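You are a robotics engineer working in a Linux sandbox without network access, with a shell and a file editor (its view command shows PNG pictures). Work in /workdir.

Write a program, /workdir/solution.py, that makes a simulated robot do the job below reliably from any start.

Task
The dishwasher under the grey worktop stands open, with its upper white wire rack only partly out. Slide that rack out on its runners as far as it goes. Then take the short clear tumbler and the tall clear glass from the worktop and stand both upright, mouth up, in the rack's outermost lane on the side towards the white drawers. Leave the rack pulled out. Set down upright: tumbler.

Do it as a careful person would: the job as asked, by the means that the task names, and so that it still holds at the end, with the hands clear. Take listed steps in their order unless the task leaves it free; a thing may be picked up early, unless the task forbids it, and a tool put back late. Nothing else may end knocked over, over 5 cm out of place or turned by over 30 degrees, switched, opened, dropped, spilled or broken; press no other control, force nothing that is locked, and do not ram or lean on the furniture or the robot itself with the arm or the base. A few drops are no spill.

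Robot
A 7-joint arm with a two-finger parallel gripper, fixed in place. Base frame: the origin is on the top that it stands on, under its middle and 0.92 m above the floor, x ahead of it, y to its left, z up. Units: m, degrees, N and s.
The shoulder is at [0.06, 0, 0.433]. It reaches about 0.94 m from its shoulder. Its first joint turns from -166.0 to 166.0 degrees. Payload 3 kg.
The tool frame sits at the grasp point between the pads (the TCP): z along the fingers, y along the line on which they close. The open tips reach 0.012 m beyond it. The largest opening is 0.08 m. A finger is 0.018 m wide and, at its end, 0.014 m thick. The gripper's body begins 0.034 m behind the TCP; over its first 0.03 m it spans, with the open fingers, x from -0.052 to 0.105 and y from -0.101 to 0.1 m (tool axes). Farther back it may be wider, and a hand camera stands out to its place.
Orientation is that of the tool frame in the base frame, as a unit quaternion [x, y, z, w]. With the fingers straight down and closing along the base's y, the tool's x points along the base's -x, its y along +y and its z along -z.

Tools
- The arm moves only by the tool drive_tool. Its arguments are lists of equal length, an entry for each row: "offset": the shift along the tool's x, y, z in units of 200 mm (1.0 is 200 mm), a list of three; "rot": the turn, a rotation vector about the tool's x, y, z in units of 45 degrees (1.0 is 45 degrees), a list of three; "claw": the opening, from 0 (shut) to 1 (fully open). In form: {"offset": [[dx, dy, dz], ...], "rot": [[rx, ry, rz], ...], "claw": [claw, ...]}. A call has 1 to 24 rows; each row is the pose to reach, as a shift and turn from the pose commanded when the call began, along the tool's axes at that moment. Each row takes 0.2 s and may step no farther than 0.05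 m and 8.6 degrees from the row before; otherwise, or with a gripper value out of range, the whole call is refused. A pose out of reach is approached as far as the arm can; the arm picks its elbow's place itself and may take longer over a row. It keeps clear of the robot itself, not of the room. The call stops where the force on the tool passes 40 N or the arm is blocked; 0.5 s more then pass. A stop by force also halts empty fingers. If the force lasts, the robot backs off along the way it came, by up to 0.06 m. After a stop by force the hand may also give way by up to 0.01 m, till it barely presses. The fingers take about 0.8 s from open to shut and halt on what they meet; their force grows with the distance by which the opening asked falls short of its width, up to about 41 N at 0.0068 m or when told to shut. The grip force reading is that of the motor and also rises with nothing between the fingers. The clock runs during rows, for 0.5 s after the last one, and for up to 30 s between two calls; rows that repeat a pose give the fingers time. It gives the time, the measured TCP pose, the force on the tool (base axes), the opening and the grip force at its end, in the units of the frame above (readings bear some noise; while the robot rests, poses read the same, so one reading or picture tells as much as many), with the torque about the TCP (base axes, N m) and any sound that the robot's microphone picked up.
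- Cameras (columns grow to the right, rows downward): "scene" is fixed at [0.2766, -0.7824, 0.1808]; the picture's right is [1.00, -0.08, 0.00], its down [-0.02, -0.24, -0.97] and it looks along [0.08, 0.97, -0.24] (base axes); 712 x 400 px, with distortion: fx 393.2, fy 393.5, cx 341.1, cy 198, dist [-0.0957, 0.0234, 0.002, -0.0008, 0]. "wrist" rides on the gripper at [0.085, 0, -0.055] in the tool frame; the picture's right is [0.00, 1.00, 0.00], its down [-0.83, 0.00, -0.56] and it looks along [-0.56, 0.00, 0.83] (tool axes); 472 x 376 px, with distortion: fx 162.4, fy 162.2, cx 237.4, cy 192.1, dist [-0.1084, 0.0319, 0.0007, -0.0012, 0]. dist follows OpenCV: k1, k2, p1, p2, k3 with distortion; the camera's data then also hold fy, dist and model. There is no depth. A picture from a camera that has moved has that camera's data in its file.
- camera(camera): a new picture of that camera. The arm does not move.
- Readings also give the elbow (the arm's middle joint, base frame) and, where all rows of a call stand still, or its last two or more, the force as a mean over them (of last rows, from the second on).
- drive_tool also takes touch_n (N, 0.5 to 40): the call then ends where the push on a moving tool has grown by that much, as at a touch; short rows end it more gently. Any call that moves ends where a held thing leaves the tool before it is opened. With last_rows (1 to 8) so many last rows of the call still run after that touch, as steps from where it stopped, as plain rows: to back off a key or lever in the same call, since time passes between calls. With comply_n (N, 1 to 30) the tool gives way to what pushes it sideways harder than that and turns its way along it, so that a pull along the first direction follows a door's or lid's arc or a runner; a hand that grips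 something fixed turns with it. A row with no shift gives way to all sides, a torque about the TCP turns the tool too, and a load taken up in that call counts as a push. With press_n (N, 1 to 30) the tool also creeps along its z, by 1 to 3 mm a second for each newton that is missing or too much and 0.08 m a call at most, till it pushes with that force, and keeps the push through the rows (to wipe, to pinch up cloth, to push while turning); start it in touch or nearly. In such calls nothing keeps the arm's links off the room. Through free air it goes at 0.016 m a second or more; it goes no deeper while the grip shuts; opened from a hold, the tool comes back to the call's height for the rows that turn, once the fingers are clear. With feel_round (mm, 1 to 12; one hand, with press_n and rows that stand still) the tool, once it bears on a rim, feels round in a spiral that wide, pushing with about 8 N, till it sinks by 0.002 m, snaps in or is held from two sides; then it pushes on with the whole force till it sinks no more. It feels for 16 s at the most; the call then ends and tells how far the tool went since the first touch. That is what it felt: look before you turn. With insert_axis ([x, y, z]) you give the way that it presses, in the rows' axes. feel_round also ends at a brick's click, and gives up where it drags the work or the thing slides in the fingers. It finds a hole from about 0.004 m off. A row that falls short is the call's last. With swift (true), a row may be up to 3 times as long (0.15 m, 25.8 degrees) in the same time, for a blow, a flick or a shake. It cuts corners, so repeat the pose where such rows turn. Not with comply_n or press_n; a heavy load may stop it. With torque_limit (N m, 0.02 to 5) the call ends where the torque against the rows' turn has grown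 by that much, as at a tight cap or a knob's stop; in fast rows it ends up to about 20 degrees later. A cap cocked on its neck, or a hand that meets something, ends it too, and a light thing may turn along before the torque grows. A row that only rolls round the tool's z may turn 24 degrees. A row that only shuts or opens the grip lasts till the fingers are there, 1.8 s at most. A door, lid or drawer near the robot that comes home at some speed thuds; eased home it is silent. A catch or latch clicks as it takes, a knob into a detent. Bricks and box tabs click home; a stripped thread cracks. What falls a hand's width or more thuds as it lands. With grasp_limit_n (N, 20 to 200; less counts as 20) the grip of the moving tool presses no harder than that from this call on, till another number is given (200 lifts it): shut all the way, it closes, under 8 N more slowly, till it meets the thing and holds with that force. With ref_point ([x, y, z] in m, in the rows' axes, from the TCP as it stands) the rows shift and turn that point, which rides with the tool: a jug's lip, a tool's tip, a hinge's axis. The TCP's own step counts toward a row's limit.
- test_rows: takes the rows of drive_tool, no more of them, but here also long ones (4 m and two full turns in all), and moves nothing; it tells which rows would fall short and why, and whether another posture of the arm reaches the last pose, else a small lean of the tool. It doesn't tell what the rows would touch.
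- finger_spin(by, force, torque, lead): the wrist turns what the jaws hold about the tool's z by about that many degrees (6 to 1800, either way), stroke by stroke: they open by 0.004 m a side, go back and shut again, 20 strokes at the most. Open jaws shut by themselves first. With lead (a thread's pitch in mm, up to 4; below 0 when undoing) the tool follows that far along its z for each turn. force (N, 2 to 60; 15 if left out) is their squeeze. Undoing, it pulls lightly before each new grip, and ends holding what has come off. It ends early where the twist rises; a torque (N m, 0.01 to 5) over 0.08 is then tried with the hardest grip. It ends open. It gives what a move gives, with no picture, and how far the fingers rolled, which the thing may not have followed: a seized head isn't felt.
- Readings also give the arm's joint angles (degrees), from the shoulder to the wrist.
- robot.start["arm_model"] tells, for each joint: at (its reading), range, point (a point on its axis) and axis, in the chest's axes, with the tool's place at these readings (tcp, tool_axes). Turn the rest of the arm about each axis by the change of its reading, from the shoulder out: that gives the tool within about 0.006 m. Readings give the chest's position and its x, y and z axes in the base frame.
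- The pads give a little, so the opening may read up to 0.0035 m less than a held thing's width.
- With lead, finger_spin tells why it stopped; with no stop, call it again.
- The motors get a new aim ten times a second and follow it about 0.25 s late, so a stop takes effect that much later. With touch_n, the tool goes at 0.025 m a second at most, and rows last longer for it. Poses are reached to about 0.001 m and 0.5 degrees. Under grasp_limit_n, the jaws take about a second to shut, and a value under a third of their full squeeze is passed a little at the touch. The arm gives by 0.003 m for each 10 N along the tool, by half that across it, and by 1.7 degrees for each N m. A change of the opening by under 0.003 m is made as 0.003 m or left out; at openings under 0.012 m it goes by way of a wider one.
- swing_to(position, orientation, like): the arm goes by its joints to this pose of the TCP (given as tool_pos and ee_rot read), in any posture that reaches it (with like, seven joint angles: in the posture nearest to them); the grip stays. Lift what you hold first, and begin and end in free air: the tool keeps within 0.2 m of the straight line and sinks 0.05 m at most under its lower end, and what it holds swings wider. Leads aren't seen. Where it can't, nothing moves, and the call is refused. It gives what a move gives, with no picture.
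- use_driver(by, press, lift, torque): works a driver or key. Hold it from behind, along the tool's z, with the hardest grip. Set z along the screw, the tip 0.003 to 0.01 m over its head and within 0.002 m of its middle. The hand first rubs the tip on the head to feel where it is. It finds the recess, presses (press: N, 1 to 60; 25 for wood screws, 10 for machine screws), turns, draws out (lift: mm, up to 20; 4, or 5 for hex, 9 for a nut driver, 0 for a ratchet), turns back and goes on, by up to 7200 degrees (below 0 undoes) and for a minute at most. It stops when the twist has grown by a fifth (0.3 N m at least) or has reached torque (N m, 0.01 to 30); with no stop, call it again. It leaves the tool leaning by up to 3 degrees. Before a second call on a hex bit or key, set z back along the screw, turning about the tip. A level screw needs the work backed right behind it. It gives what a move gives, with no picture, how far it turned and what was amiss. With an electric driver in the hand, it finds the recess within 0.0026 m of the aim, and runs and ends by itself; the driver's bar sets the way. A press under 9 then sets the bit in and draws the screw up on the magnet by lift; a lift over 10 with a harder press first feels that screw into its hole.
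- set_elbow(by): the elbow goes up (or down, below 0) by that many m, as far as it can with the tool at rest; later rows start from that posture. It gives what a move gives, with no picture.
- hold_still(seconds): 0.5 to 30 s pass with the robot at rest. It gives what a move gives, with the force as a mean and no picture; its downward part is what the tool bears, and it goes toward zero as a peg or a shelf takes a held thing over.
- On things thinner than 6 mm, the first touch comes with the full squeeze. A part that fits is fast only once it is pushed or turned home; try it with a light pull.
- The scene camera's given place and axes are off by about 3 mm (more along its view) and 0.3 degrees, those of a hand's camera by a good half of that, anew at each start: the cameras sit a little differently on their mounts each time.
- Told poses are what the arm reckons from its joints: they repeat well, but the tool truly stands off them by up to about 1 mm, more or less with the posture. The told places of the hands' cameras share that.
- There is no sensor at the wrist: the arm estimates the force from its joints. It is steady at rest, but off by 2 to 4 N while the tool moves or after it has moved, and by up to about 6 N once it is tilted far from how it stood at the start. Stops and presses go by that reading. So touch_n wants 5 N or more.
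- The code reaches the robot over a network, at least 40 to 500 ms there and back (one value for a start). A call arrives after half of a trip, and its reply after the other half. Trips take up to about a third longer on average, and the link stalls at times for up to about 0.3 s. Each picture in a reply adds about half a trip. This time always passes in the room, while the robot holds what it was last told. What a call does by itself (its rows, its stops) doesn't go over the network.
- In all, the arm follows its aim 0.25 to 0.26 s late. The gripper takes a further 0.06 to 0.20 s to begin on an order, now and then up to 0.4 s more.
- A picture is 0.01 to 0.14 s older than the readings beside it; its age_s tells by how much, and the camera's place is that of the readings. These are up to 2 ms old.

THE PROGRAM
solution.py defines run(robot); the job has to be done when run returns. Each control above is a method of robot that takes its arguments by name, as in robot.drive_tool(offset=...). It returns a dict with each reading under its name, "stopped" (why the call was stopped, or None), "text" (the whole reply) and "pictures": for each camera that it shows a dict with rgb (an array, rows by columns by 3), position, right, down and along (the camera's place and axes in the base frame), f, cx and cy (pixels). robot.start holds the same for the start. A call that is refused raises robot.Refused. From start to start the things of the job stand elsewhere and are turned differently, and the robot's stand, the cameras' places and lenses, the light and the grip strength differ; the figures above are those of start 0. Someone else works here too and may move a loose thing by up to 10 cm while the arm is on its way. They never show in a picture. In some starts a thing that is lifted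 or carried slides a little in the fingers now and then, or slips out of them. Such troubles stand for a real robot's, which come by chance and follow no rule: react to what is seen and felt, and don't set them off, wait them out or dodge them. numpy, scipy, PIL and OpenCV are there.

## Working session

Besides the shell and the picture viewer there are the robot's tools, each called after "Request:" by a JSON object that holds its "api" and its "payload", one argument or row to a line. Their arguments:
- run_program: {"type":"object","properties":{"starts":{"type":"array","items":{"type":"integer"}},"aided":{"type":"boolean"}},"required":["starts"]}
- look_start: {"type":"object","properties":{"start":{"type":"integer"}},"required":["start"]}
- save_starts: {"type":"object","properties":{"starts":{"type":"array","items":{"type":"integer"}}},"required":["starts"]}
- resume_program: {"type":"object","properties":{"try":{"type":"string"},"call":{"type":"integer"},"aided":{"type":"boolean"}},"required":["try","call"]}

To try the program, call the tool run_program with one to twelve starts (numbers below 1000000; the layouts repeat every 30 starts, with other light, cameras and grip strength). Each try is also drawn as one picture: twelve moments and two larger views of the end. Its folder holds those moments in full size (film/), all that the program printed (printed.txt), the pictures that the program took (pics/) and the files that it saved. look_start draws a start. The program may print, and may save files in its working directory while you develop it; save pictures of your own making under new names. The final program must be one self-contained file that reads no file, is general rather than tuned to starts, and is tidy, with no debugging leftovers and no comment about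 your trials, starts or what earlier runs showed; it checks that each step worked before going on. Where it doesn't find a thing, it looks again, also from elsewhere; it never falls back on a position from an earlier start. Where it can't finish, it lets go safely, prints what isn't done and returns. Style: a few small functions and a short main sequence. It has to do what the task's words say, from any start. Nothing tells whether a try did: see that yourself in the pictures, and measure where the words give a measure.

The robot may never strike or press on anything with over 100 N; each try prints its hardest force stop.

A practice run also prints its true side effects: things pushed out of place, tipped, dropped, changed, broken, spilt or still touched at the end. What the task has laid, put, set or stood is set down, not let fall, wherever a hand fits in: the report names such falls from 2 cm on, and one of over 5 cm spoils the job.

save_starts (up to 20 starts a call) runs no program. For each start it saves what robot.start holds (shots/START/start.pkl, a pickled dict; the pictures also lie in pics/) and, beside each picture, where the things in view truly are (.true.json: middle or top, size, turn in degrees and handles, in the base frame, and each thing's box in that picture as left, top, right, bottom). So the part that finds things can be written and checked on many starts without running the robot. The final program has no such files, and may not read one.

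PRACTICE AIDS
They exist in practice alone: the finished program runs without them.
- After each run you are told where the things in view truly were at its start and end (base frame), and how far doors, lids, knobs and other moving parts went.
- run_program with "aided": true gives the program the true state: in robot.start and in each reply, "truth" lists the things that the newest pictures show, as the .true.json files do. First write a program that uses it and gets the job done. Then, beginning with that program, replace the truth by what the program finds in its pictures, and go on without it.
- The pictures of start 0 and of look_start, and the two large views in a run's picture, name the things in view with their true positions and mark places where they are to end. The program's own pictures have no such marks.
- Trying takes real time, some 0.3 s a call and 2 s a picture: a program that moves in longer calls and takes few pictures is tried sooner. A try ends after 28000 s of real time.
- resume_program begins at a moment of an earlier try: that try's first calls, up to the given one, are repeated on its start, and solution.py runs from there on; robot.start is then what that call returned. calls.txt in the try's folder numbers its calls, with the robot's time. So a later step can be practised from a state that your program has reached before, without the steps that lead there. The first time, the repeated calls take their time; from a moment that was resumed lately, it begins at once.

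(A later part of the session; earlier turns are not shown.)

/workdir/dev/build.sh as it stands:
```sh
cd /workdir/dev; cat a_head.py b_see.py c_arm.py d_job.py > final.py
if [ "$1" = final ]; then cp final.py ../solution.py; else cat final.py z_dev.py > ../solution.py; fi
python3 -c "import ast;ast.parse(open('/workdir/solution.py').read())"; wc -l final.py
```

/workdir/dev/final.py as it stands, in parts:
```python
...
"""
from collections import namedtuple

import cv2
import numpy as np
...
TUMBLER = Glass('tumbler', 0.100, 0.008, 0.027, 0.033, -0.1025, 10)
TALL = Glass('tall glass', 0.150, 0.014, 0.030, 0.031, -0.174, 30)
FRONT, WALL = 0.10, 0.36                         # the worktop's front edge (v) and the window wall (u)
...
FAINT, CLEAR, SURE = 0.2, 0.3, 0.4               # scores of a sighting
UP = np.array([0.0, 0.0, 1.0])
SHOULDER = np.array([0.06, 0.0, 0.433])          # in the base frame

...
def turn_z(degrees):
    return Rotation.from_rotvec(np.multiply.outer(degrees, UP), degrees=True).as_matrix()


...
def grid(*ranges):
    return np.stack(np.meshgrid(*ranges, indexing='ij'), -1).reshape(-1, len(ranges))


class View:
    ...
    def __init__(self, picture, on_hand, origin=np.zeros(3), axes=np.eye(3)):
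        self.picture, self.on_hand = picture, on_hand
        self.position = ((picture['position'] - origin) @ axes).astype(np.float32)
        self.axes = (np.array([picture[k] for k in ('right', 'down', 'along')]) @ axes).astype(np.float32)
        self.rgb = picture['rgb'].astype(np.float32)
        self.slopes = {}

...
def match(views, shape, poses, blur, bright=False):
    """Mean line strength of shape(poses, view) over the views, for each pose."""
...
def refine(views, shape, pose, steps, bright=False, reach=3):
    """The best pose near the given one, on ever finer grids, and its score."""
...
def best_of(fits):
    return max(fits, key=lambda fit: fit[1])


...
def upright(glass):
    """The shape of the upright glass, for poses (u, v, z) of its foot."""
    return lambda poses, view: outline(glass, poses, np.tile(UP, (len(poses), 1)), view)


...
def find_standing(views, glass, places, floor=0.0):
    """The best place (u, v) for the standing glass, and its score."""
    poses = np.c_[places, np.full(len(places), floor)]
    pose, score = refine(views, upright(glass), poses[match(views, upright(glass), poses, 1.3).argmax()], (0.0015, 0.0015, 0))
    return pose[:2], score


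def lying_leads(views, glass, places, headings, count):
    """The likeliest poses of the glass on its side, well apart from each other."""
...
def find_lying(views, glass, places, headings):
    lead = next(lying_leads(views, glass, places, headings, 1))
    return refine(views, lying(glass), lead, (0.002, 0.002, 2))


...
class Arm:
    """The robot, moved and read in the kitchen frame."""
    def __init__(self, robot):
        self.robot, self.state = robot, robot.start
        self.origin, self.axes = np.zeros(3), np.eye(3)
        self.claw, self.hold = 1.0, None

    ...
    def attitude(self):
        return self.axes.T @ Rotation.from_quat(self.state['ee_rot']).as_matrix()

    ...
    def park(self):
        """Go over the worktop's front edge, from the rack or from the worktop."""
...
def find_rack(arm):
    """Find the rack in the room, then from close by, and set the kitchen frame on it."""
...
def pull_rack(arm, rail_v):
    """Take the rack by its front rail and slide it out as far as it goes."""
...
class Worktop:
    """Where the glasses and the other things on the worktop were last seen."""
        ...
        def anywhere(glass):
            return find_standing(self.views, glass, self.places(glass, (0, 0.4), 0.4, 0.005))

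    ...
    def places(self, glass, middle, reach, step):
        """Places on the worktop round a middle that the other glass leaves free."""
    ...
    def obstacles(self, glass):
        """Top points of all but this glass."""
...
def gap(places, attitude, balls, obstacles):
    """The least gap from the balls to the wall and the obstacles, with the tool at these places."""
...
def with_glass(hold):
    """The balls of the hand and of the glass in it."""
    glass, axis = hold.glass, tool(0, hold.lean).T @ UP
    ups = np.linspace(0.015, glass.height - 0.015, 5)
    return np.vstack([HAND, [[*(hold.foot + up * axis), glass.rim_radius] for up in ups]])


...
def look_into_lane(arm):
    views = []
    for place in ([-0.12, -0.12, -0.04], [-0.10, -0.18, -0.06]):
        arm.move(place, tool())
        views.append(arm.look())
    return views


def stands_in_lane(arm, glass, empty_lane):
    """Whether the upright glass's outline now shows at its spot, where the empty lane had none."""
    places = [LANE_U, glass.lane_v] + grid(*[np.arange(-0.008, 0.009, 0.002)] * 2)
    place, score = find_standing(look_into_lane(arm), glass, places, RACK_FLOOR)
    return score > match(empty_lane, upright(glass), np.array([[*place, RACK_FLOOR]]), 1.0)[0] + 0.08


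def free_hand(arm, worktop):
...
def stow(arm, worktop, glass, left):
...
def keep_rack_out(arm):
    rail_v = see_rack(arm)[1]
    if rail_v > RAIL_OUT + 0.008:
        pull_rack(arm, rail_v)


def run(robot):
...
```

```bash
cd /workdir; sed -n 330,900p solution.py
```

```text
        for _ in range(12):
            shift, turn = self.way_to(place, attitude)
            rows = int(max(np.linalg.norm(shift) / step, np.linalg.norm(turn) / 7)) + 1
            if not self.drive(shift, turn, np.arange(1, min(rows, 24) + 1) / rows, **options):
                return False
            if rows <= 24:
                return True
        return False

    def move(self, place, attitude=None, step=0.04):
        """Go to a pose through free air, and check that the hand is there."""
        attitude = self.attitude if attitude is None else attitude
        for tolerance in (0.002, 0.003, 0.01):
            if not self.try_move(place, attitude, step):
                break
            if np.linalg.norm(self.place - place) < tolerance:
                return
        if min(place[2], self.place[2]) < CRUISE - 0.01:
            raise Trouble(f'the hand did not get to {np.round(place, 2)}')
        self.swing(place, attitude)

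    def swing(self, place, attitude):
        """Go by the joints to a pose high in free air, with the elbow over the shoulder."""
        place, attitude = self.origin + self.axes @ place, self.axes @ attitude
        bearing = np.degrees(np.arctan2(place[1], place[0] - SHOULDER[0]))
        heading = np.degrees(np.arctan2(-attitude[0, 1], attitude[1, 1]))
        like = [bearing, 15, 0, 130, 0, 35, (bearing - heading + 225) % 360 - 225]
        try:
            self.note(self.robot.swing_to(position=place.tolist(), like=like,
                                          orientation=Rotation.from_matrix(attitude).as_quat().tolist()))
        except self.robot.Refused:
            raise Trouble('the arm cannot reach a pose that it needs') from None
        if np.linalg.norm(self.state['tool_pos'] - place) > 0.01:
            raise Trouble('the arm was stopped in a swing')

    def nudge(self, shift):
        """A short step; gives the force at rest after it."""
        self.drive(shift @ self.attitude, np.zeros(3), np.ones(3))
        return self.force

    def set_claw(self, claw, **options):
        self.claw = claw
        self.drive(np.zeros(3), np.zeros(3), np.ones(6), **options)
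        return self.state['grip_width']

    def above(self, place, height):
        """The point at this height over a place, moved outwards if the arm cannot fold that far."""
        out = place[:2] - self.shoulder
        return np.r_[self.shoulder + unit(out) * max(np.linalg.norm(out), 0.32), height]

    def rise(self, height):
        if self.place[2] < height - 0.005:
            self.move(self.above(self.place, height))

    def untwist(self):
        if abs(self.state['joint angles'][2]) > 35:
            self.swing(self.place, self.attitude)

    def turn_over(self, place, attitude):
        """Take an attitude high over a place, or as near to it as leaves room to turn."""
        over = np.r_[np.clip(place[:2], [0.06, 0], [0.16, 0.55]), 0.3]
        self.rise(CRUISE)
        self.move(over)
        self.swing(over, attitude)

    def park(self):
        """Go over the worktop's front edge, from the rack or from the worktop."""
        if self.place[2] < 0:
            self.rise(-0.1)
            self.move([0.02, -0.14, 0.1], tool())
            self.move([0.08, 0.02, 0.3])
        elif (self.attitude * tool()).sum() < 2.7:
            self.turn_over(self.place, tool())
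        self.rise(CRUISE)
        self.move([0.08, 0.02, 0.3], tool())
        self.untwist()

    def go_down_to_rack(self):
        self.move([0.0, -0.12, 0.12], tool())
        self.move([-0.08, -0.16, -0.06], tool())


# ---------------------------------------------------------------- the rack

def find_rack(arm):
    """Find the rack in the room, then from close by, and set the kitchen frame on it."""
    arm.rise(0.3)
    pose, score = search_rack(arm.look('scene'))
    for bearing in (0, 45, -45):
        if score < SURE:
            arm.move(turn_z(bearing) @ [0.45, 0, 0.35], tool(bearing))
            pose, score = best_of([(pose, score), search_rack(arm.look())])
    if score < FAINT:
        raise Trouble('the rack was not found')
    arm.anchor(pose)
    arm.move([0.02, 0.0, 0.3], tool())
    arm.untwist()
    arm.anchor(refine([arm.look()], rack_shape, np.zeros(3), (0.004, 0.004, 0.25), True, 6)[0])
    arm.go_down_to_rack()
    arm.anchor(see_rack(arm))


def see_rack(arm):
    """The rack's pose from close by, wherever it is on its runners."""
    poses = grid(np.arange(-0.008, 0.009, 0.002), np.arange(-0.4, 0.05, 0.002), [0])
    for place in ([-0.08, -0.16, -0.06], [-0.06, -0.12, 0.0], [-0.1, -0.2, 0.0]):
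        arm.move(place, tool())
        views = [arm.look()]
        best = poses[match(views, rack_shape, poses, 1.5, bright=True).argmax()]
        pose, score = refine(views, rack_shape, best, (0.001, 0.001, 0.2), True)
        if score > FAINT:
            return pose
    raise Trouble('the rack was not seen from close by')


def rail_attitude(v):
    """Near the worktop the wrist leans away from its edge."""
    return tool(roll=np.interp(v, [-0.24, -0.10, 0], [0, 25, 30]))


def draw_rail(arm, rail_v):
    """Pull on the gripped rail. Tells whether it came up against the end stop."""
    for v in np.arange(-0.04, RAIL_OUT + 0.01, -0.04):
        u, _, z = arm.place
        if v < rail_v and not arm.try_move([u, v, z], rail_attitude(v), step=0.008):
            break
    step = np.array([0, -0.002, 0])
    drag = min(arm.nudge(step)[1], 20)
    for _ in range(60):
        if arm.state['grip_width'] < 0.003:
            break
        if arm.nudge(step)[1] > drag + 10:
            return True
    return False


def pull_rack(arm, rail_v):
    """Take the rack by its front rail and slide it out as far as it goes."""
    for _ in range(3):
        rail, attitude = np.array([RAIL_GRIP_U, rail_v + 0.002, RAIL_Z]), rail_attitude(rail_v)
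        arm.claw = 0.5
        arm.move(rail - 0.18 * attitude[:, 2], attitude)
        arm.move(rail - 0.05 * attitude[:, 2])
        gripped = arm.try_move(rail, step=0.008) and arm.set_claw(0.0, grasp_limit_n=20) > 0.003
        at_stop = gripped and draw_rail(arm, rail_v)
        left_at = arm.place[1]
        arm.set_claw(0.5)
        arm.move(arm.place - 0.1 * arm.attitude[:, 2], step=0.02)
        arm.claw = 1.0
        pose = see_rack(arm)
        rail_v = pose[1]
        if at_stop and abs(rail_v - left_at) < 0.012:
            return arm.anchor(pose, RAIL_OUT)
    raise Trouble('the rack did not stay at its end stop')


# ---------------------------------------------------------------- the worktop

class Worktop:
    """Where the glasses and the other things on the worktop were last seen."""

    def __init__(self):
        self.glasses, self.things, self.views, self.surveys = {}, np.zeros((0, 3)), [], 0

    def survey(self, arm, glasses):
        """Look the worktop over from four places, and from close by where that leaves a doubt."""
        shift, enough = 0.03 * (self.surveys % 2), SURE if self.surveys else CLEAR
        self.glasses, self.views, self.surveys = {}, [], self.surveys + 1
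        for u, v, lean in ((0.05, 0.22, -20), (0.05, 0.48, -20), (0.2, 0.52, 0), (0.2, 0.22, 0)):
            arm.try_move([u + shift, v - shift, 0.32], tool(0, lean))
            self.views.append(arm.look())
        self.things = coloured_things(self.views)

        def anywhere(glass):
            return find_standing(self.views, glass, self.places(glass, (0, 0.4), 0.4, 0.005))

        for glass in sorted(glasses, key=lambda glass: -anywhere(glass)[1]):
            fit = anywhere(glass)
            if fit[1] < enough:
                fit = self.inspect(arm, glass, fit[0])
            if fit[1] < enough:
                leads = lying_leads(self.views, glass, self.places(glass, (0.1, 0.35), 0.28, 0.008), range(0, 360, 15), 3)
                fit = best_of([fit] + [self.inspect(arm, glass, lead) for lead in leads])
            if fit[1] > FAINT:
                self.glasses[glass] = fit[0]

    def places(self, glass, middle, reach, step):
        """Places on the worktop round a middle that the other glass leaves free."""
        places = middle[:2] + grid(*[np.arange(-reach, reach, step)] * 2)
        places = places[((places > [-0.3, FRONT + 0.01]) & (places < [WALL - 0.025, 0.72])).all(1)]
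        for other, pose in self.glasses.items():
            if other != glass:
                places = places[np.linalg.norm(places - pose[:2], axis=1) > 0.055]
        return places

    def inspect(self, arm, glass, lead):
        """Look for the glass near a lead. If it lies, the views of its two ends tell foot from mouth."""
        def look_at(place):
            arm.try_move(arm.above(np.minimum(place[:2] + [0.06, 0], [0.25, 0.58]), 0.23), tool())
            return arm.look()
        views = [look_at(lead)]
        pose, _ = find_lying(views, glass, self.places(glass, lead, 0.07, 0.005), range(0, 360, 10))
        views += [look_at(pose + end * glass.height * turn_z(pose[2])[:, 0]) for end in (-0.5, 0.5)]
        places = self.places(glass, lead, 0.08, 0.004)
        return best_of([find_standing(views, glass, places)]
                       + [find_lying(views, glass, places, pose[2] + flip + np.arange(-12, 13, 6)) for flip in (0, 180)])

    def look_again(self, arm, glass):
        """Bring the glasses' places up to date. Tells whether this one is where it was."""
        view, before = arm.look(), self.glasses[glass]
        self.things = coloured_things(self.views + [view])
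        for each in sorted(self.glasses, key=lambda each: each != glass):
            pose = self.glasses[each]
            if len(pose) == 2:
                pose, score = find_standing([view], each, self.places(each, pose, 0.13, 0.004))
            else:
                pose, score = find_lying([view], each, self.places(each, pose, 0.03, 0.004), pose[2] + np.arange(-12, 13, 6))
            unmoved = np.linalg.norm(pose[:2] - self.glasses[each][:2]) < 0.007
            if score > (FAINT if unmoved else CLEAR if each == glass else SURE):
                self.glasses[each] = pose
            elif each == glass:
                raise Trouble(f'the {glass.name} is no longer where it was seen')
        return np.linalg.norm(self.glasses[glass][:2] - before[:2]) < 0.007

    def obstacles(self, glass):
        """Top points of all but this glass."""
        points = [self.things]
        ring = turn_z(np.arange(0, 360, 15))[..., 0]
        for other, pose in self.glasses.items():
            if other != glass and len(pose) == 2:
                points.append([*pose, other.height] + other.rim_radius * ring)
            elif other != glass:
                for along in np.linspace(-0.5, 0.5, 5) * other.height:
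                    points.append([*pose[:2], 2 * other.rim_radius] + along * turn_z(pose[2])[:, 0] + other.rim_radius * ring)
        return np.vstack(points)


def gap(places, attitude, balls, obstacles):
    """The least gap from the balls to the wall and the obstacles, with the tool at these places."""
    centres = np.reshape(places, (-1, 1, 3)) + balls[:, :3] @ attitude.T
    offsets = centres[:, :, None] - obstacles
    offsets[..., 2] = np.maximum(offsets[..., 2], 0)
    nearest = np.linalg.norm(offsets, axis=-1).min(-1, initial=1.0)
    return (np.minimum(nearest, WALL - centres[..., 0]) - balls[:, 3]).min()


def with_glass(hold):
    """The balls of the hand and of the glass in it."""
    glass, axis = hold.glass, tool(0, hold.lean).T @ UP
    ups = np.linspace(0.015, glass.height - 0.015, 5)
    return np.vstack([HAND, [[*(hold.foot + up * axis), glass.rim_radius] for up in ups]])


def grips(glass, pose):
    """Ways to take the glass, as (cost, place, attitude, hold): by the rim, or if it lies, by its side."""
    if len(pose) == 2:
        for lean, heading in grid(np.arange(-20, 31, 10), np.arange(-30, 136, 15)):
            height, attitude = glass.height - 0.025 + 0.0004 * abs(lean), tool(heading, lean)
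            cost = 0.0003 * abs(lean) + 0.00002 * abs(heading) + 0.006 * (lean > glass.most_lean)
            yield cost, np.r_[pose, height], attitude, Hold(glass, -height * UP @ attitude, lean)
    else:
        axis = turn_z(pose[2])[:, 0]
        for up, pitch, roll in grid(np.linspace(0.062, glass.height - 0.03, 3), [0, -10, 10], [0, -20, 20]):
            attitude = turn_z(pose[2] + 180) @ tool(0, pitch, roll)
            foot = np.r_[pose[:2], glass.rim_radius] - glass.height / 2 * axis
            place = foot + up * axis - (0.005 + 0.0003 * abs(pitch)) * attitude[:, 2]
            cost = 0.05 * up + 0.0003 * abs(pitch) + 0.0001 * abs(roll)
            yield cost, place, attitude, Hold(glass, (foot - place) @ attitude, pitch - 90)


def roomy_grips(worktop, glass):
    """The grips that leave room round the hand, as (place, attitude, hold), the best first."""
    obstacles = worktop.obstacles(glass)
    gaps = [(gap(grip[1], grip[2], HAND, obstacles), grip) for grip in grips(glass, worktop.glasses[glass])]
    gaps.sort(key=lambda each: each[1][0] - min(each[0], 0.02))
    return [grip[1:] for room, grip in gaps if room > 0]


def plan_grip(worktop, glass, reaches=lambda place, attitude: True):
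    for grip in roomy_grips(worktop, glass):
        if reaches(*grip[:2]):
            return grip
    raise Trouble(f'the hand cannot get at the {glass.name}')


def go_over(arm, place, attitude):
    """Go to where the camera has a good view of what is at this place."""
    if (arm.attitude * attitude).sum() < 2.3:
        arm.turn_over(place, attitude)
    arm.rise(CRUISE)
    arm.move(arm.above(np.minimum(place, [WALL - 0.08, 1, 1]), CRUISE), attitude)


def pick_up(arm, worktop, glass):
    """Close in on the glass for as long as it stays put, and grip it."""
    for _ in range(8):
        go_over(arm, *plan_grip(worktop, glass)[:2])
        if not worktop.look_again(arm, glass):
            continue
        place, attitude, hold = plan_grip(worktop, glass, arm.reaches)
        if (arm.attitude * attitude).sum() < 2.9:
            go_over(arm, place, attitude)
        arm.move(arm.above(place, 0.21), attitude)
        arm.move(place + 0.065 * UP)
        planned_for = worktop.glasses[glass]
        if not worktop.look_again(arm, glass):
            continue
        place[:2] += (worktop.glasses[glass] - planned_for)[:2]
        arm.move(place + 0.05 * UP)
        if not arm.try_move(place, step=0.005, touch_n=12):
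            continue
        if 0.05 < arm.set_claw(0.0, grasp_limit_n=200) < 0.072:
            arm.hold = hold
            return
        arm.set_claw(1.0)
    raise Trouble(f'the {glass.name} could not be gripped')


def slid(arm):
    """Look whether the upright glass has slid far down in the fingers, and if so take note."""
    shifts = grid(np.arange(-0.006, 0.007, 0.0015), [-0.001, 0, 0.001], [0]) @ arm.attitude.T
    downs = np.arange(-0.003, 0.036, 0.0015)
    feet = arm.place + arm.attitude @ arm.hold.foot + shifts - downs[:, None, None] * UP
    scores = match([arm.look()], upright(arm.hold.glass), feet.reshape(-1, 3), 2.0).reshape(len(downs), -1).max(1)
    if scores.max() < scores[downs < 0.012].max() + 0.05:
        return False
    arm.hold = arm.hold._replace(foot=arm.hold.foot - downs[scores.argmax()] * UP @ arm.attitude)
    return True


def plan_route(arm, worktop, low, high):
    """A way for the glass into the box between two corners (u, v): low, and round things rather than over them."""
    start, balls, obstacles = arm.place, with_glass(arm.hold), worktop.obstacles(arm.hold.glass)
    off_wall = start - [0.01 * (start[0] > WALL - 0.06), 0, 0]
    least_reach = min(0.37, np.linalg.norm(start[:2] - arm.shoulder) - 0.005)
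    routes = []
    for lift in np.arange(0.04, 0.25, 0.03):
        first = off_wall + lift * UP
        needed = min(0.02, gap(first, arm.attitude, balls, obstacles) - 0.002)
        for u, back in grid(np.arange(-0.06, 0.21, 0.04), [0, 0.08, 0.16]):
            bend = np.array([u, start[1] - back, first[2]])
            route = [first, bend, np.r_[np.clip(bend[:2], low, high), first[2]]]
            way = np.vstack([np.linspace(a, b, 15) for a, b in zip(route, route[1:])])
            lack = max(0, needed - gap(way, arm.attitude, balls, obstacles),
                       least_reach - np.linalg.norm(way[:, :2] - arm.shoulder, axis=1).min())
            routes.append((route, -lack - 0.002 * np.linalg.norm(np.diff(route, axis=0), axis=1).sum()))
        if best_of(routes)[1] > -0.003:
            break
    return best_of(routes)[0]


def carry_off(arm, worktop):
    """Carry the glass out past the worktop's edge, as long as it sits well in the fingers."""
    for place in plan_route(arm, worktop, (-0.06, -0.06), (0.16, -0.06)):
        arm.move(place, step=0.025)
        if slid(arm) and place[1] > FRONT:
            raise Trouble(f'the {arm.hold.glass.name} slid in the fingers')


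def lower(arm, spot):
    """Lower the glass's foot over a spot until something bears it. Gives the foot's height."""
    foot = arm.attitude @ arm.hold.foot
    place, attitude, rest = spot - foot, arm.attitude, arm.force
    for _ in range(30):
        arm.try_move(place - 0.006 * UP, attitude, step=0.002, touch_n=8)
        push = arm.nudge(-0.002 * UP) - rest
        if push[2] > 3:
            push = arm.nudge(-0.0015 * UP) - rest
        sideways = np.linalg.norm(push[:2])
        if push[2] > max(7, sideways):
            return (arm.place + foot)[2]
        if arm.place[2] < place[2] - 0.007:
            break
        if sideways > 5:
            give = np.r_[push[:2] / sideways * 0.001, 0]
            arm.nudge(give)
            place = place + give
    raise Trouble(f'the {arm.hold.glass.name} found no firm stand')


def let_go(arm):
    """Open round a glass that stands, and draw the hand off it."""
    arm.nudge(0.0015 * UP)
    arm.hold = None
    arm.set_claw(1.0)
    away = UP if arm.attitude[2, 2] < -0.5 else -arm.attitude[:, 2]
    arm.move(arm.place + 0.07 * away, step=0.01)


def free_spot(worktop, hold, attitude):
    """A spot near the worktop's front with room for the glass and the hand."""
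    obstacles, foot = worktop.obstacles(hold.glass), attitude @ hold.foot
    return max(grid(np.arange(-0.04, 0.21, 0.02), [FRONT + 0.07], [0]),
               key=lambda spot: min(gap(spot - foot, attitude, with_glass(hold), obstacles), 0.12) - 0.1 * abs(spot[0] - 0.1))


def set_on_worktop(arm, worktop):
    """Stand the held glass on a free spot of the worktop; one held by its side is righted off the edge."""
    hold = arm.hold
    attitude = tool(-90, hold.lean) if hold.lean < -45 else arm.attitude
    spot, foot = free_spot(worktop, hold, attitude), attitude @ hold.foot
    if hold.lean < -45:
        arm.turn_over(arm.place, tool(-90))
        arm.move([spot[0], 0.14, 0.3])
        arm.move([spot[0], 0.17, 0.25], attitude)
    elif arm.place[1] < FRONT:
        arm.move([*arm.place[:2], max(arm.place[2], -0.03)], step=0.02)
        arm.move([0, -0.1, 0.03] - foot)
        arm.move([spot[0], 0, 0.03] - foot)
    else:
        for place in plan_route(arm, worktop, (spot - foot)[:2], (spot - foot)[:2]):
            arm.move(place, step=0.025)
    arm.move(spot - foot + 0.03 * UP, step=0.02)
    lower(arm, spot)
    let_go(arm)
    arm.rise(CRUISE)
    worktop.glasses[hold.glass] = spot[:2]


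def set_in_lane(arm):
    """Feel the glass down between the lane's pegs and tines until the rack's floor bears it."""
    glass, attitude = arm.hold.glass, tool(0, arm.hold.lean)
    foot = attitude @ arm.hold.foot
    spot = np.array([LANE_U, glass.lane_v, RACK_FLOOR])
    arm.move([-0.05, -0.17, 0.06], attitude, step=0.03)
    arm.untwist()
    arm.move([LANE_U, -0.17, PEG_TOP + 0.05] - foot, step=0.03)
    arm.move([*spot[:2], PEG_TOP + 0.045] - foot, step=0.02)
    for _ in range(8):
        height = lower(arm, spot)
        if height < RACK_FLOOR + 0.045:
            return let_go(arm)
        spot[0] += 0.003 if height > PEG_TOP - 0.008 else -0.003
        arm.nudge(0.006 * UP)
        arm.move([*spot[:2], height + 0.008] - foot)
    raise Trouble(f'the {glass.name} did not go down into the lane')


def look_into_lane(arm):
    views = []
    for place in ([-0.12, -0.12, -0.04], [-0.10, -0.18, -0.06]):
        arm.move(place, tool())
        views.append(arm.look())
    return views


def stands_in_lane(arm, glass, empty_lane):
    """Whether the upright glass's outline now shows at its spot, where the empty lane had none."""
    places = [LANE_U, glass.lane_v] + grid(*[np.arange(-0.008, 0.009, 0.002)] * 2)
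    place, score = find_standing(look_into_lane(arm), glass, places, RACK_FLOOR)
    return score > match(empty_lane, upright(glass), np.array([[*place, RACK_FLOOR]]), 1.0)[0] + 0.08


def free_hand(arm, worktop):
    """Set down what is held, on the worktop or failing that right below, and open the hand."""
    try:
        if arm.hold:
            set_on_worktop(arm, worktop)
    except Trouble:
        if arm.hold:
            lower(arm, np.r_[(arm.place + arm.attitude @ arm.hold.foot)[:2], 0 if arm.place[1] > FRONT else RACK_FLOOR])
            let_go(arm)
    arm.set_claw(1.0)


def stow(arm, worktop, glass, left):
    """Take the glass from the worktop to its spot in the lane. Tells whether it was set down there."""
    for _ in range(8):
        try:
            arm.park()
            if glass not in worktop.glasses:
                worktop.survey(arm, left)
            if glass not in worktop.glasses:
                raise Trouble(f'the {glass.name} was not found on the worktop')
            in_the_way = [] if roomy_grips(worktop, glass) else [each for each in worktop.glasses if each != glass]
            pick_up(arm, worktop, (in_the_way or [glass])[0])
            if in_the_way or not -45 < arm.hold.lean <= glass.most_lean:
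                set_on_worktop(arm, worktop)
                continue
            carry_off(arm, worktop)
            set_in_lane(arm)
            del worktop.glasses[glass]
            return True
        except Trouble as trouble:
            print(f'Trying again: {trouble}.')
            free_hand(arm, worktop)
            worktop.glasses = {}
    return False


def keep_rack_out(arm):
    rail_v = see_rack(arm)[1]
    if rail_v > RAIL_OUT + 0.008:
        pull_rack(arm, rail_v)


def run(robot):
    arm, worktop = Arm(robot), Worktop()
    rack_out, left, unseen = False, [TUMBLER, TALL], [TUMBLER, TALL]
    try:
        find_rack(arm)
        pull_rack(arm, 0.0)
        rack_out, empty_lane = True, look_into_lane(arm)
        for glass in (TUMBLER, TALL):
            if stow(arm, worktop, glass, left):
                left.remove(glass)
                if stands_in_lane(arm, glass, empty_lane):
                    unseen.remove(glass)
                keep_rack_out(arm)
        arm.park()
    except (Trouble, robot.Refused) as trouble:
        print(f'Stopped: {trouble}.')
    not_done = ['the rack is not pulled out'] * (not rack_out) + [f'the {glass.name} is not seen standing in the lane' for glass in unseen]
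    print('Not done: ' + '; '.join(not_done) + '.' if not_done else 'Done.')
```

```bash
cd /workdir/dev; python3 - <<'EOF'
import re
p='d_job.py'; s=open(p).read()
s=s.replace('''    def __init__(self):
        self.glasses, self.things, self.views, self.surveys = {}, np.zeros((0, 3)), [], 0

    def survey(self, arm, glasses):''','''    def __init__(self):
        self.wanted, self.glasses = [TUMBLER, TALL], {}
        self.things, self.views, self.surveys = np.zeros((0, 3)), [], 0

    def survey(self, arm):''')
s=s.replace("for glass in sorted(glasses, key=lambda glass: -anywhere(glass)[1]):","for glass in sorted(self.wanted, key=lambda glass: -anywhere(glass)[1]):")
s=s.replace("def stow(arm, worktop, glass, left):","def stow(arm, worktop, glass):")
s=s.replace("worktop.survey(arm, left)","worktop.survey(arm)")
s=s.replace('''            del worktop.glasses[glass]
            return True''','''            worktop.wanted.remove(glass)
            del worktop.glasses[glass]
            return True''')
i=s.index('def run(robot):')
s=s[:i]+'''def run(robot):
    arm, worktop = Arm(robot), Worktop()
    not_done = {'rack': 'the rack is not pulled out'}
    not_done.update({glass: f'the {glass.name} is not seen standing in the lane' for glass in (TUMBLER, TALL)})
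    try:
        find_rack(arm)
        pull_rack(arm, 0.0)
        del not_done['rack']
        empty_lane = look_into_lane(arm)
        for glass in (TUMBLER, TALL):
            if stow(arm, worktop, glass):
                if stands_in_lane(arm, glass, empty_lane):
                    del not_done[glass]
                keep_rack_out(arm)
        arm.park()
    except (Trouble, robot.Refused) as trouble:
        print(f'Stopped: {trouble}.')
        if arm.hold:
            with suppress(Trouble, robot.Refused):
                free_hand(arm, worktop)
    print(f'Not done: {"; ".join(not_done.values())}.' if not_done else 'Done.')
'''
open(p,'w').write(s)
p='a_head.py'; s=open(p).read()
s=s.replace("from collections import namedtuple\n","from collections import namedtuple\nfrom contextlib import suppress\n")
open(p,'w').write(s)
EOF
sh build.sh final; awk 'length>120 {print FILENAME": "FNR": "length}' final.py; python3 -m pyflakes final.py 2>&1 | head; grep -n "survey\|left" z_dev.py top.py | head
```

```text
849 final.py
final.py: 32: 126
final.py: 182: 126
final.py: 197: 123
final.py: 229: 126
final.py: 313: 125
final.py: 513: 122
final.py: 537: 121
final.py: 548: 125
final.py: 565: 126
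final.py: 725: 126
python3.13: No module named pyflakes
```

```bash
cd /workdir/dev; for n in 32 182 197 229 313 513 537 548 565 725; do sed -n ${n}p final.py; done
```

```text
    + [(0, s * y, z, r) for s in (-1, 1) for y, z, r in ((0.05, 0.002, 0.012), (0.05, -0.012, 0.012), (0.058, -0.025, 0.014))]
    return best_of(refine([view], rack_shape, pose, (0.002, 0.002, 0.6), True, 2) for pose in poses[np.argsort(-scores)[:12]])
    arcs = [(ring, glass.height, glass.rim_radius), (graze * np.linspace(-0.9, 0.9, along)[:, None], 0, glass.foot_radius)]
    pose, score = refine(views, upright(glass), poses[match(views, upright(glass), poses, 1.3).argmax()], (0.0015, 0.0015, 0))
        return (place - self.place) @ self.attitude, Rotation.from_matrix(self.attitude.T @ attitude).as_rotvec(degrees=True)
                leads = lying_leads(self.views, glass, self.places(glass, (0.1, 0.35), 0.28, 0.008), range(0, 360, 15), 3)
                       + [find_lying(views, glass, places, pose[2] + flip + np.arange(-12, 13, 6)) for flip in (0, 180)])
                pose, score = find_lying([view], each, self.places(each, pose, 0.03, 0.004), pose[2] + np.arange(-12, 13, 6))
                    points.append([*pose[:2], 2 * other.rim_radius] + along * turn_z(pose[2])[:, 0] + other.rim_radius * ring)
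               key=lambda spot: min(gap(spot - foot, attitude, with_glass(hold), obstacles), 0.12) - 0.1 * abs(spot[0] - 0.1))
```

```bash
cd /workdir/dev; python3 - <<'EOF'
reps=[
("""    + [(0, s * y, z, r) for s in (-1, 1) for y, z, r in ((0.05, 0.002, 0.012), (0.05, -0.012, 0.012), (0.058, -0.025, 0.014))]
""","""    + [(0, side * y, z, r) for side in (-1, 1)
       for y, z, r in ((0.05, 0.002, 0.012), (0.05, -0.012, 0.012), (0.058, -0.025, 0.014))]
"""),
("""    return best_of(refine([view], rack_shape, pose, (0.002, 0.002, 0.6), True, 2) for pose in poses[np.argsort(-scores)[:12]])
""","""    leads = poses[np.argsort(-scores)[:12]]
    return best_of(refine([view], rack_shape, lead, (0.002, 0.002, 0.6), True, 2) for lead in leads)
"""),
("""    arcs = [(ring, glass.height, glass.rim_radius), (graze * np.linspace(-0.9, 0.9, along)[:, None], 0, glass.foot_radius)]
""","""    front = graze * np.linspace(-0.9, 0.9, along)[:, None]
    arcs = [(ring, glass.height, glass.rim_radius), (front, 0, glass.foot_radius)]
"""),
("""    pose, score = refine(views, upright(glass), poses[match(views, upright(glass), poses, 1.3).argmax()], (0.0015, 0.0015, 0))
""","""    lead = poses[match(views, upright(glass), poses, 1.3).argmax()]
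    pose, score = refine(views, upright(glass), lead, (0.0015, 0.0015, 0))
"""),
("""        return (place - self.place) @ self.attitude, Rotation.from_matrix(self.attitude.T @ attitude).as_rotvec(degrees=True)
""","""        turn = Rotation.from_matrix(self.attitude.T @ attitude).as_rotvec(degrees=True)
        return (place - self.place) @ self.attitude, turn
"""),
("""                leads = lying_leads(self.views, glass, self.places(glass, (0.1, 0.35), 0.28, 0.008), range(0, 360, 15), 3)
""","""                places = self.places(glass, (0.1, 0.35), 0.28, 0.008)
                leads = lying_leads(self.views, glass, places, range(0, 360, 15), 3)
"""),
("""        return best_of([find_standing(views, glass, places)]
                       + [find_lying(views, glass, places, pose[2] + flip + np.arange(-12, 13, 6)) for flip in (0, 180)])
""","""        fits = [find_lying(views, glass, places, pose[2] + flip + SMALL_TURNS) for flip in (0, 180)]
        return best_of([find_standing(views, glass, places)] + fits)
"""),
("pose[2] + np.arange(-12, 13, 6))","pose[2] + SMALL_TURNS)"),
("""                for along in np.linspace(-0.5, 0.5, 5) * other.height:
                    points.append([*pose[:2], 2 * other.rim_radius] + along * turn_z(pose[2])[:, 0] + other.rim_radius * ring)
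""","""                top, axis = np.r_[pose[:2], 2 * other.rim_radius], turn_z(pose[2])[:, 0]
                for along in np.linspace(-0.5, 0.5, 5) * other.height:
                    points.append(top + along * axis + other.rim_radius * ring)
"""),
("""    obstacles, foot = worktop.obstacles(hold.glass), attitude @ hold.foot
    return max(grid(np.arange(-0.04, 0.21, 0.02), [FRONT + 0.07], [0]),
               key=lambda spot: min(gap(spot - foot, attitude, with_glass(hold), obstacles), 0.12) - 0.1 * abs(spot[0] - 0.1))
""","""    obstacles, balls, foot = worktop.obstacles(hold.glass), with_glass(hold), attitude @ hold.foot
    return max(grid(np.arange(-0.04, 0.21, 0.02), [FRONT + 0.07], [0]),
               key=lambda spot: min(gap(spot - foot, attitude, balls, obstacles), 0.12) - 0.1 * abs(spot[0] - 0.1))
"""),
("UP = np.array([0.0, 0.0, 1.0])\n","SMALL_TURNS = np.arange(-12, 13, 6)\nUP = np.array([0.0, 0.0, 1.0])\n"),
]
files={f:open(f).read() for f in ['a_head.py','b_see.py','c_arm.py','d_job.py']}
for a,b in reps:
    n=0
    for f in files:
        if a in files[f]:
            n+=files[f].count(a); files[f]=files[f].replace(a,b)
    print(n,end=' ')
for f in files: open(f,'w').write(files[f])
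EOF
sh build.sh final; awk 'length>120 {print FILENAME": "FNR": "length}' final.py; cd ..; python3 - <<'EOF'
import ast,builtins,symtable
src=open('solution.py').read()
ns={}
exec(compile(src,'solution.py','exec'),ns)
# undefined global names / unused top-level names
t=symtable.symtable(src,'s','exec')
used=set()
def walk(t):
    for s in t.get_symbols():
        if s.is_global() and s.is_referenced():
            used.add(s.get_name())
            if s.get_name() not in ns and not hasattr(builtins,s.get_name()): print('undefined',t.get_name(),s.get_name())
        if t.get_type()=='function' and s.is_local() and not s.is_referenced() and not s.is_parameter() and s.get_name()!='_':
            kids=[c for c in t.get_children()]
            print('maybe unused',t.get_name(),s.get_name())
    for c in t.get_children(): walk(c)
walk(t)
print('unused top:',[k for k in ns if k not in used and not k.startswith('__')])
EOF
cp solution.py dev/final_v1.py; ls runs | tail -3
```

```text
1 1 1 1 1 1 1 1 1 1 1 857 final.py
undefined top y
undefined top z
undefined top r
undefined top side
maybe unused derivatives light
maybe unused search_rack places
maybe unused inspect pose
maybe unused with_glass axis
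maybe unused roomy_grips obstacles
maybe unused free_spot obstacles
maybe unused free_spot balls
maybe unused free_spot foot
unused top: ['run']
020_start58
020_start59
021_start46
```

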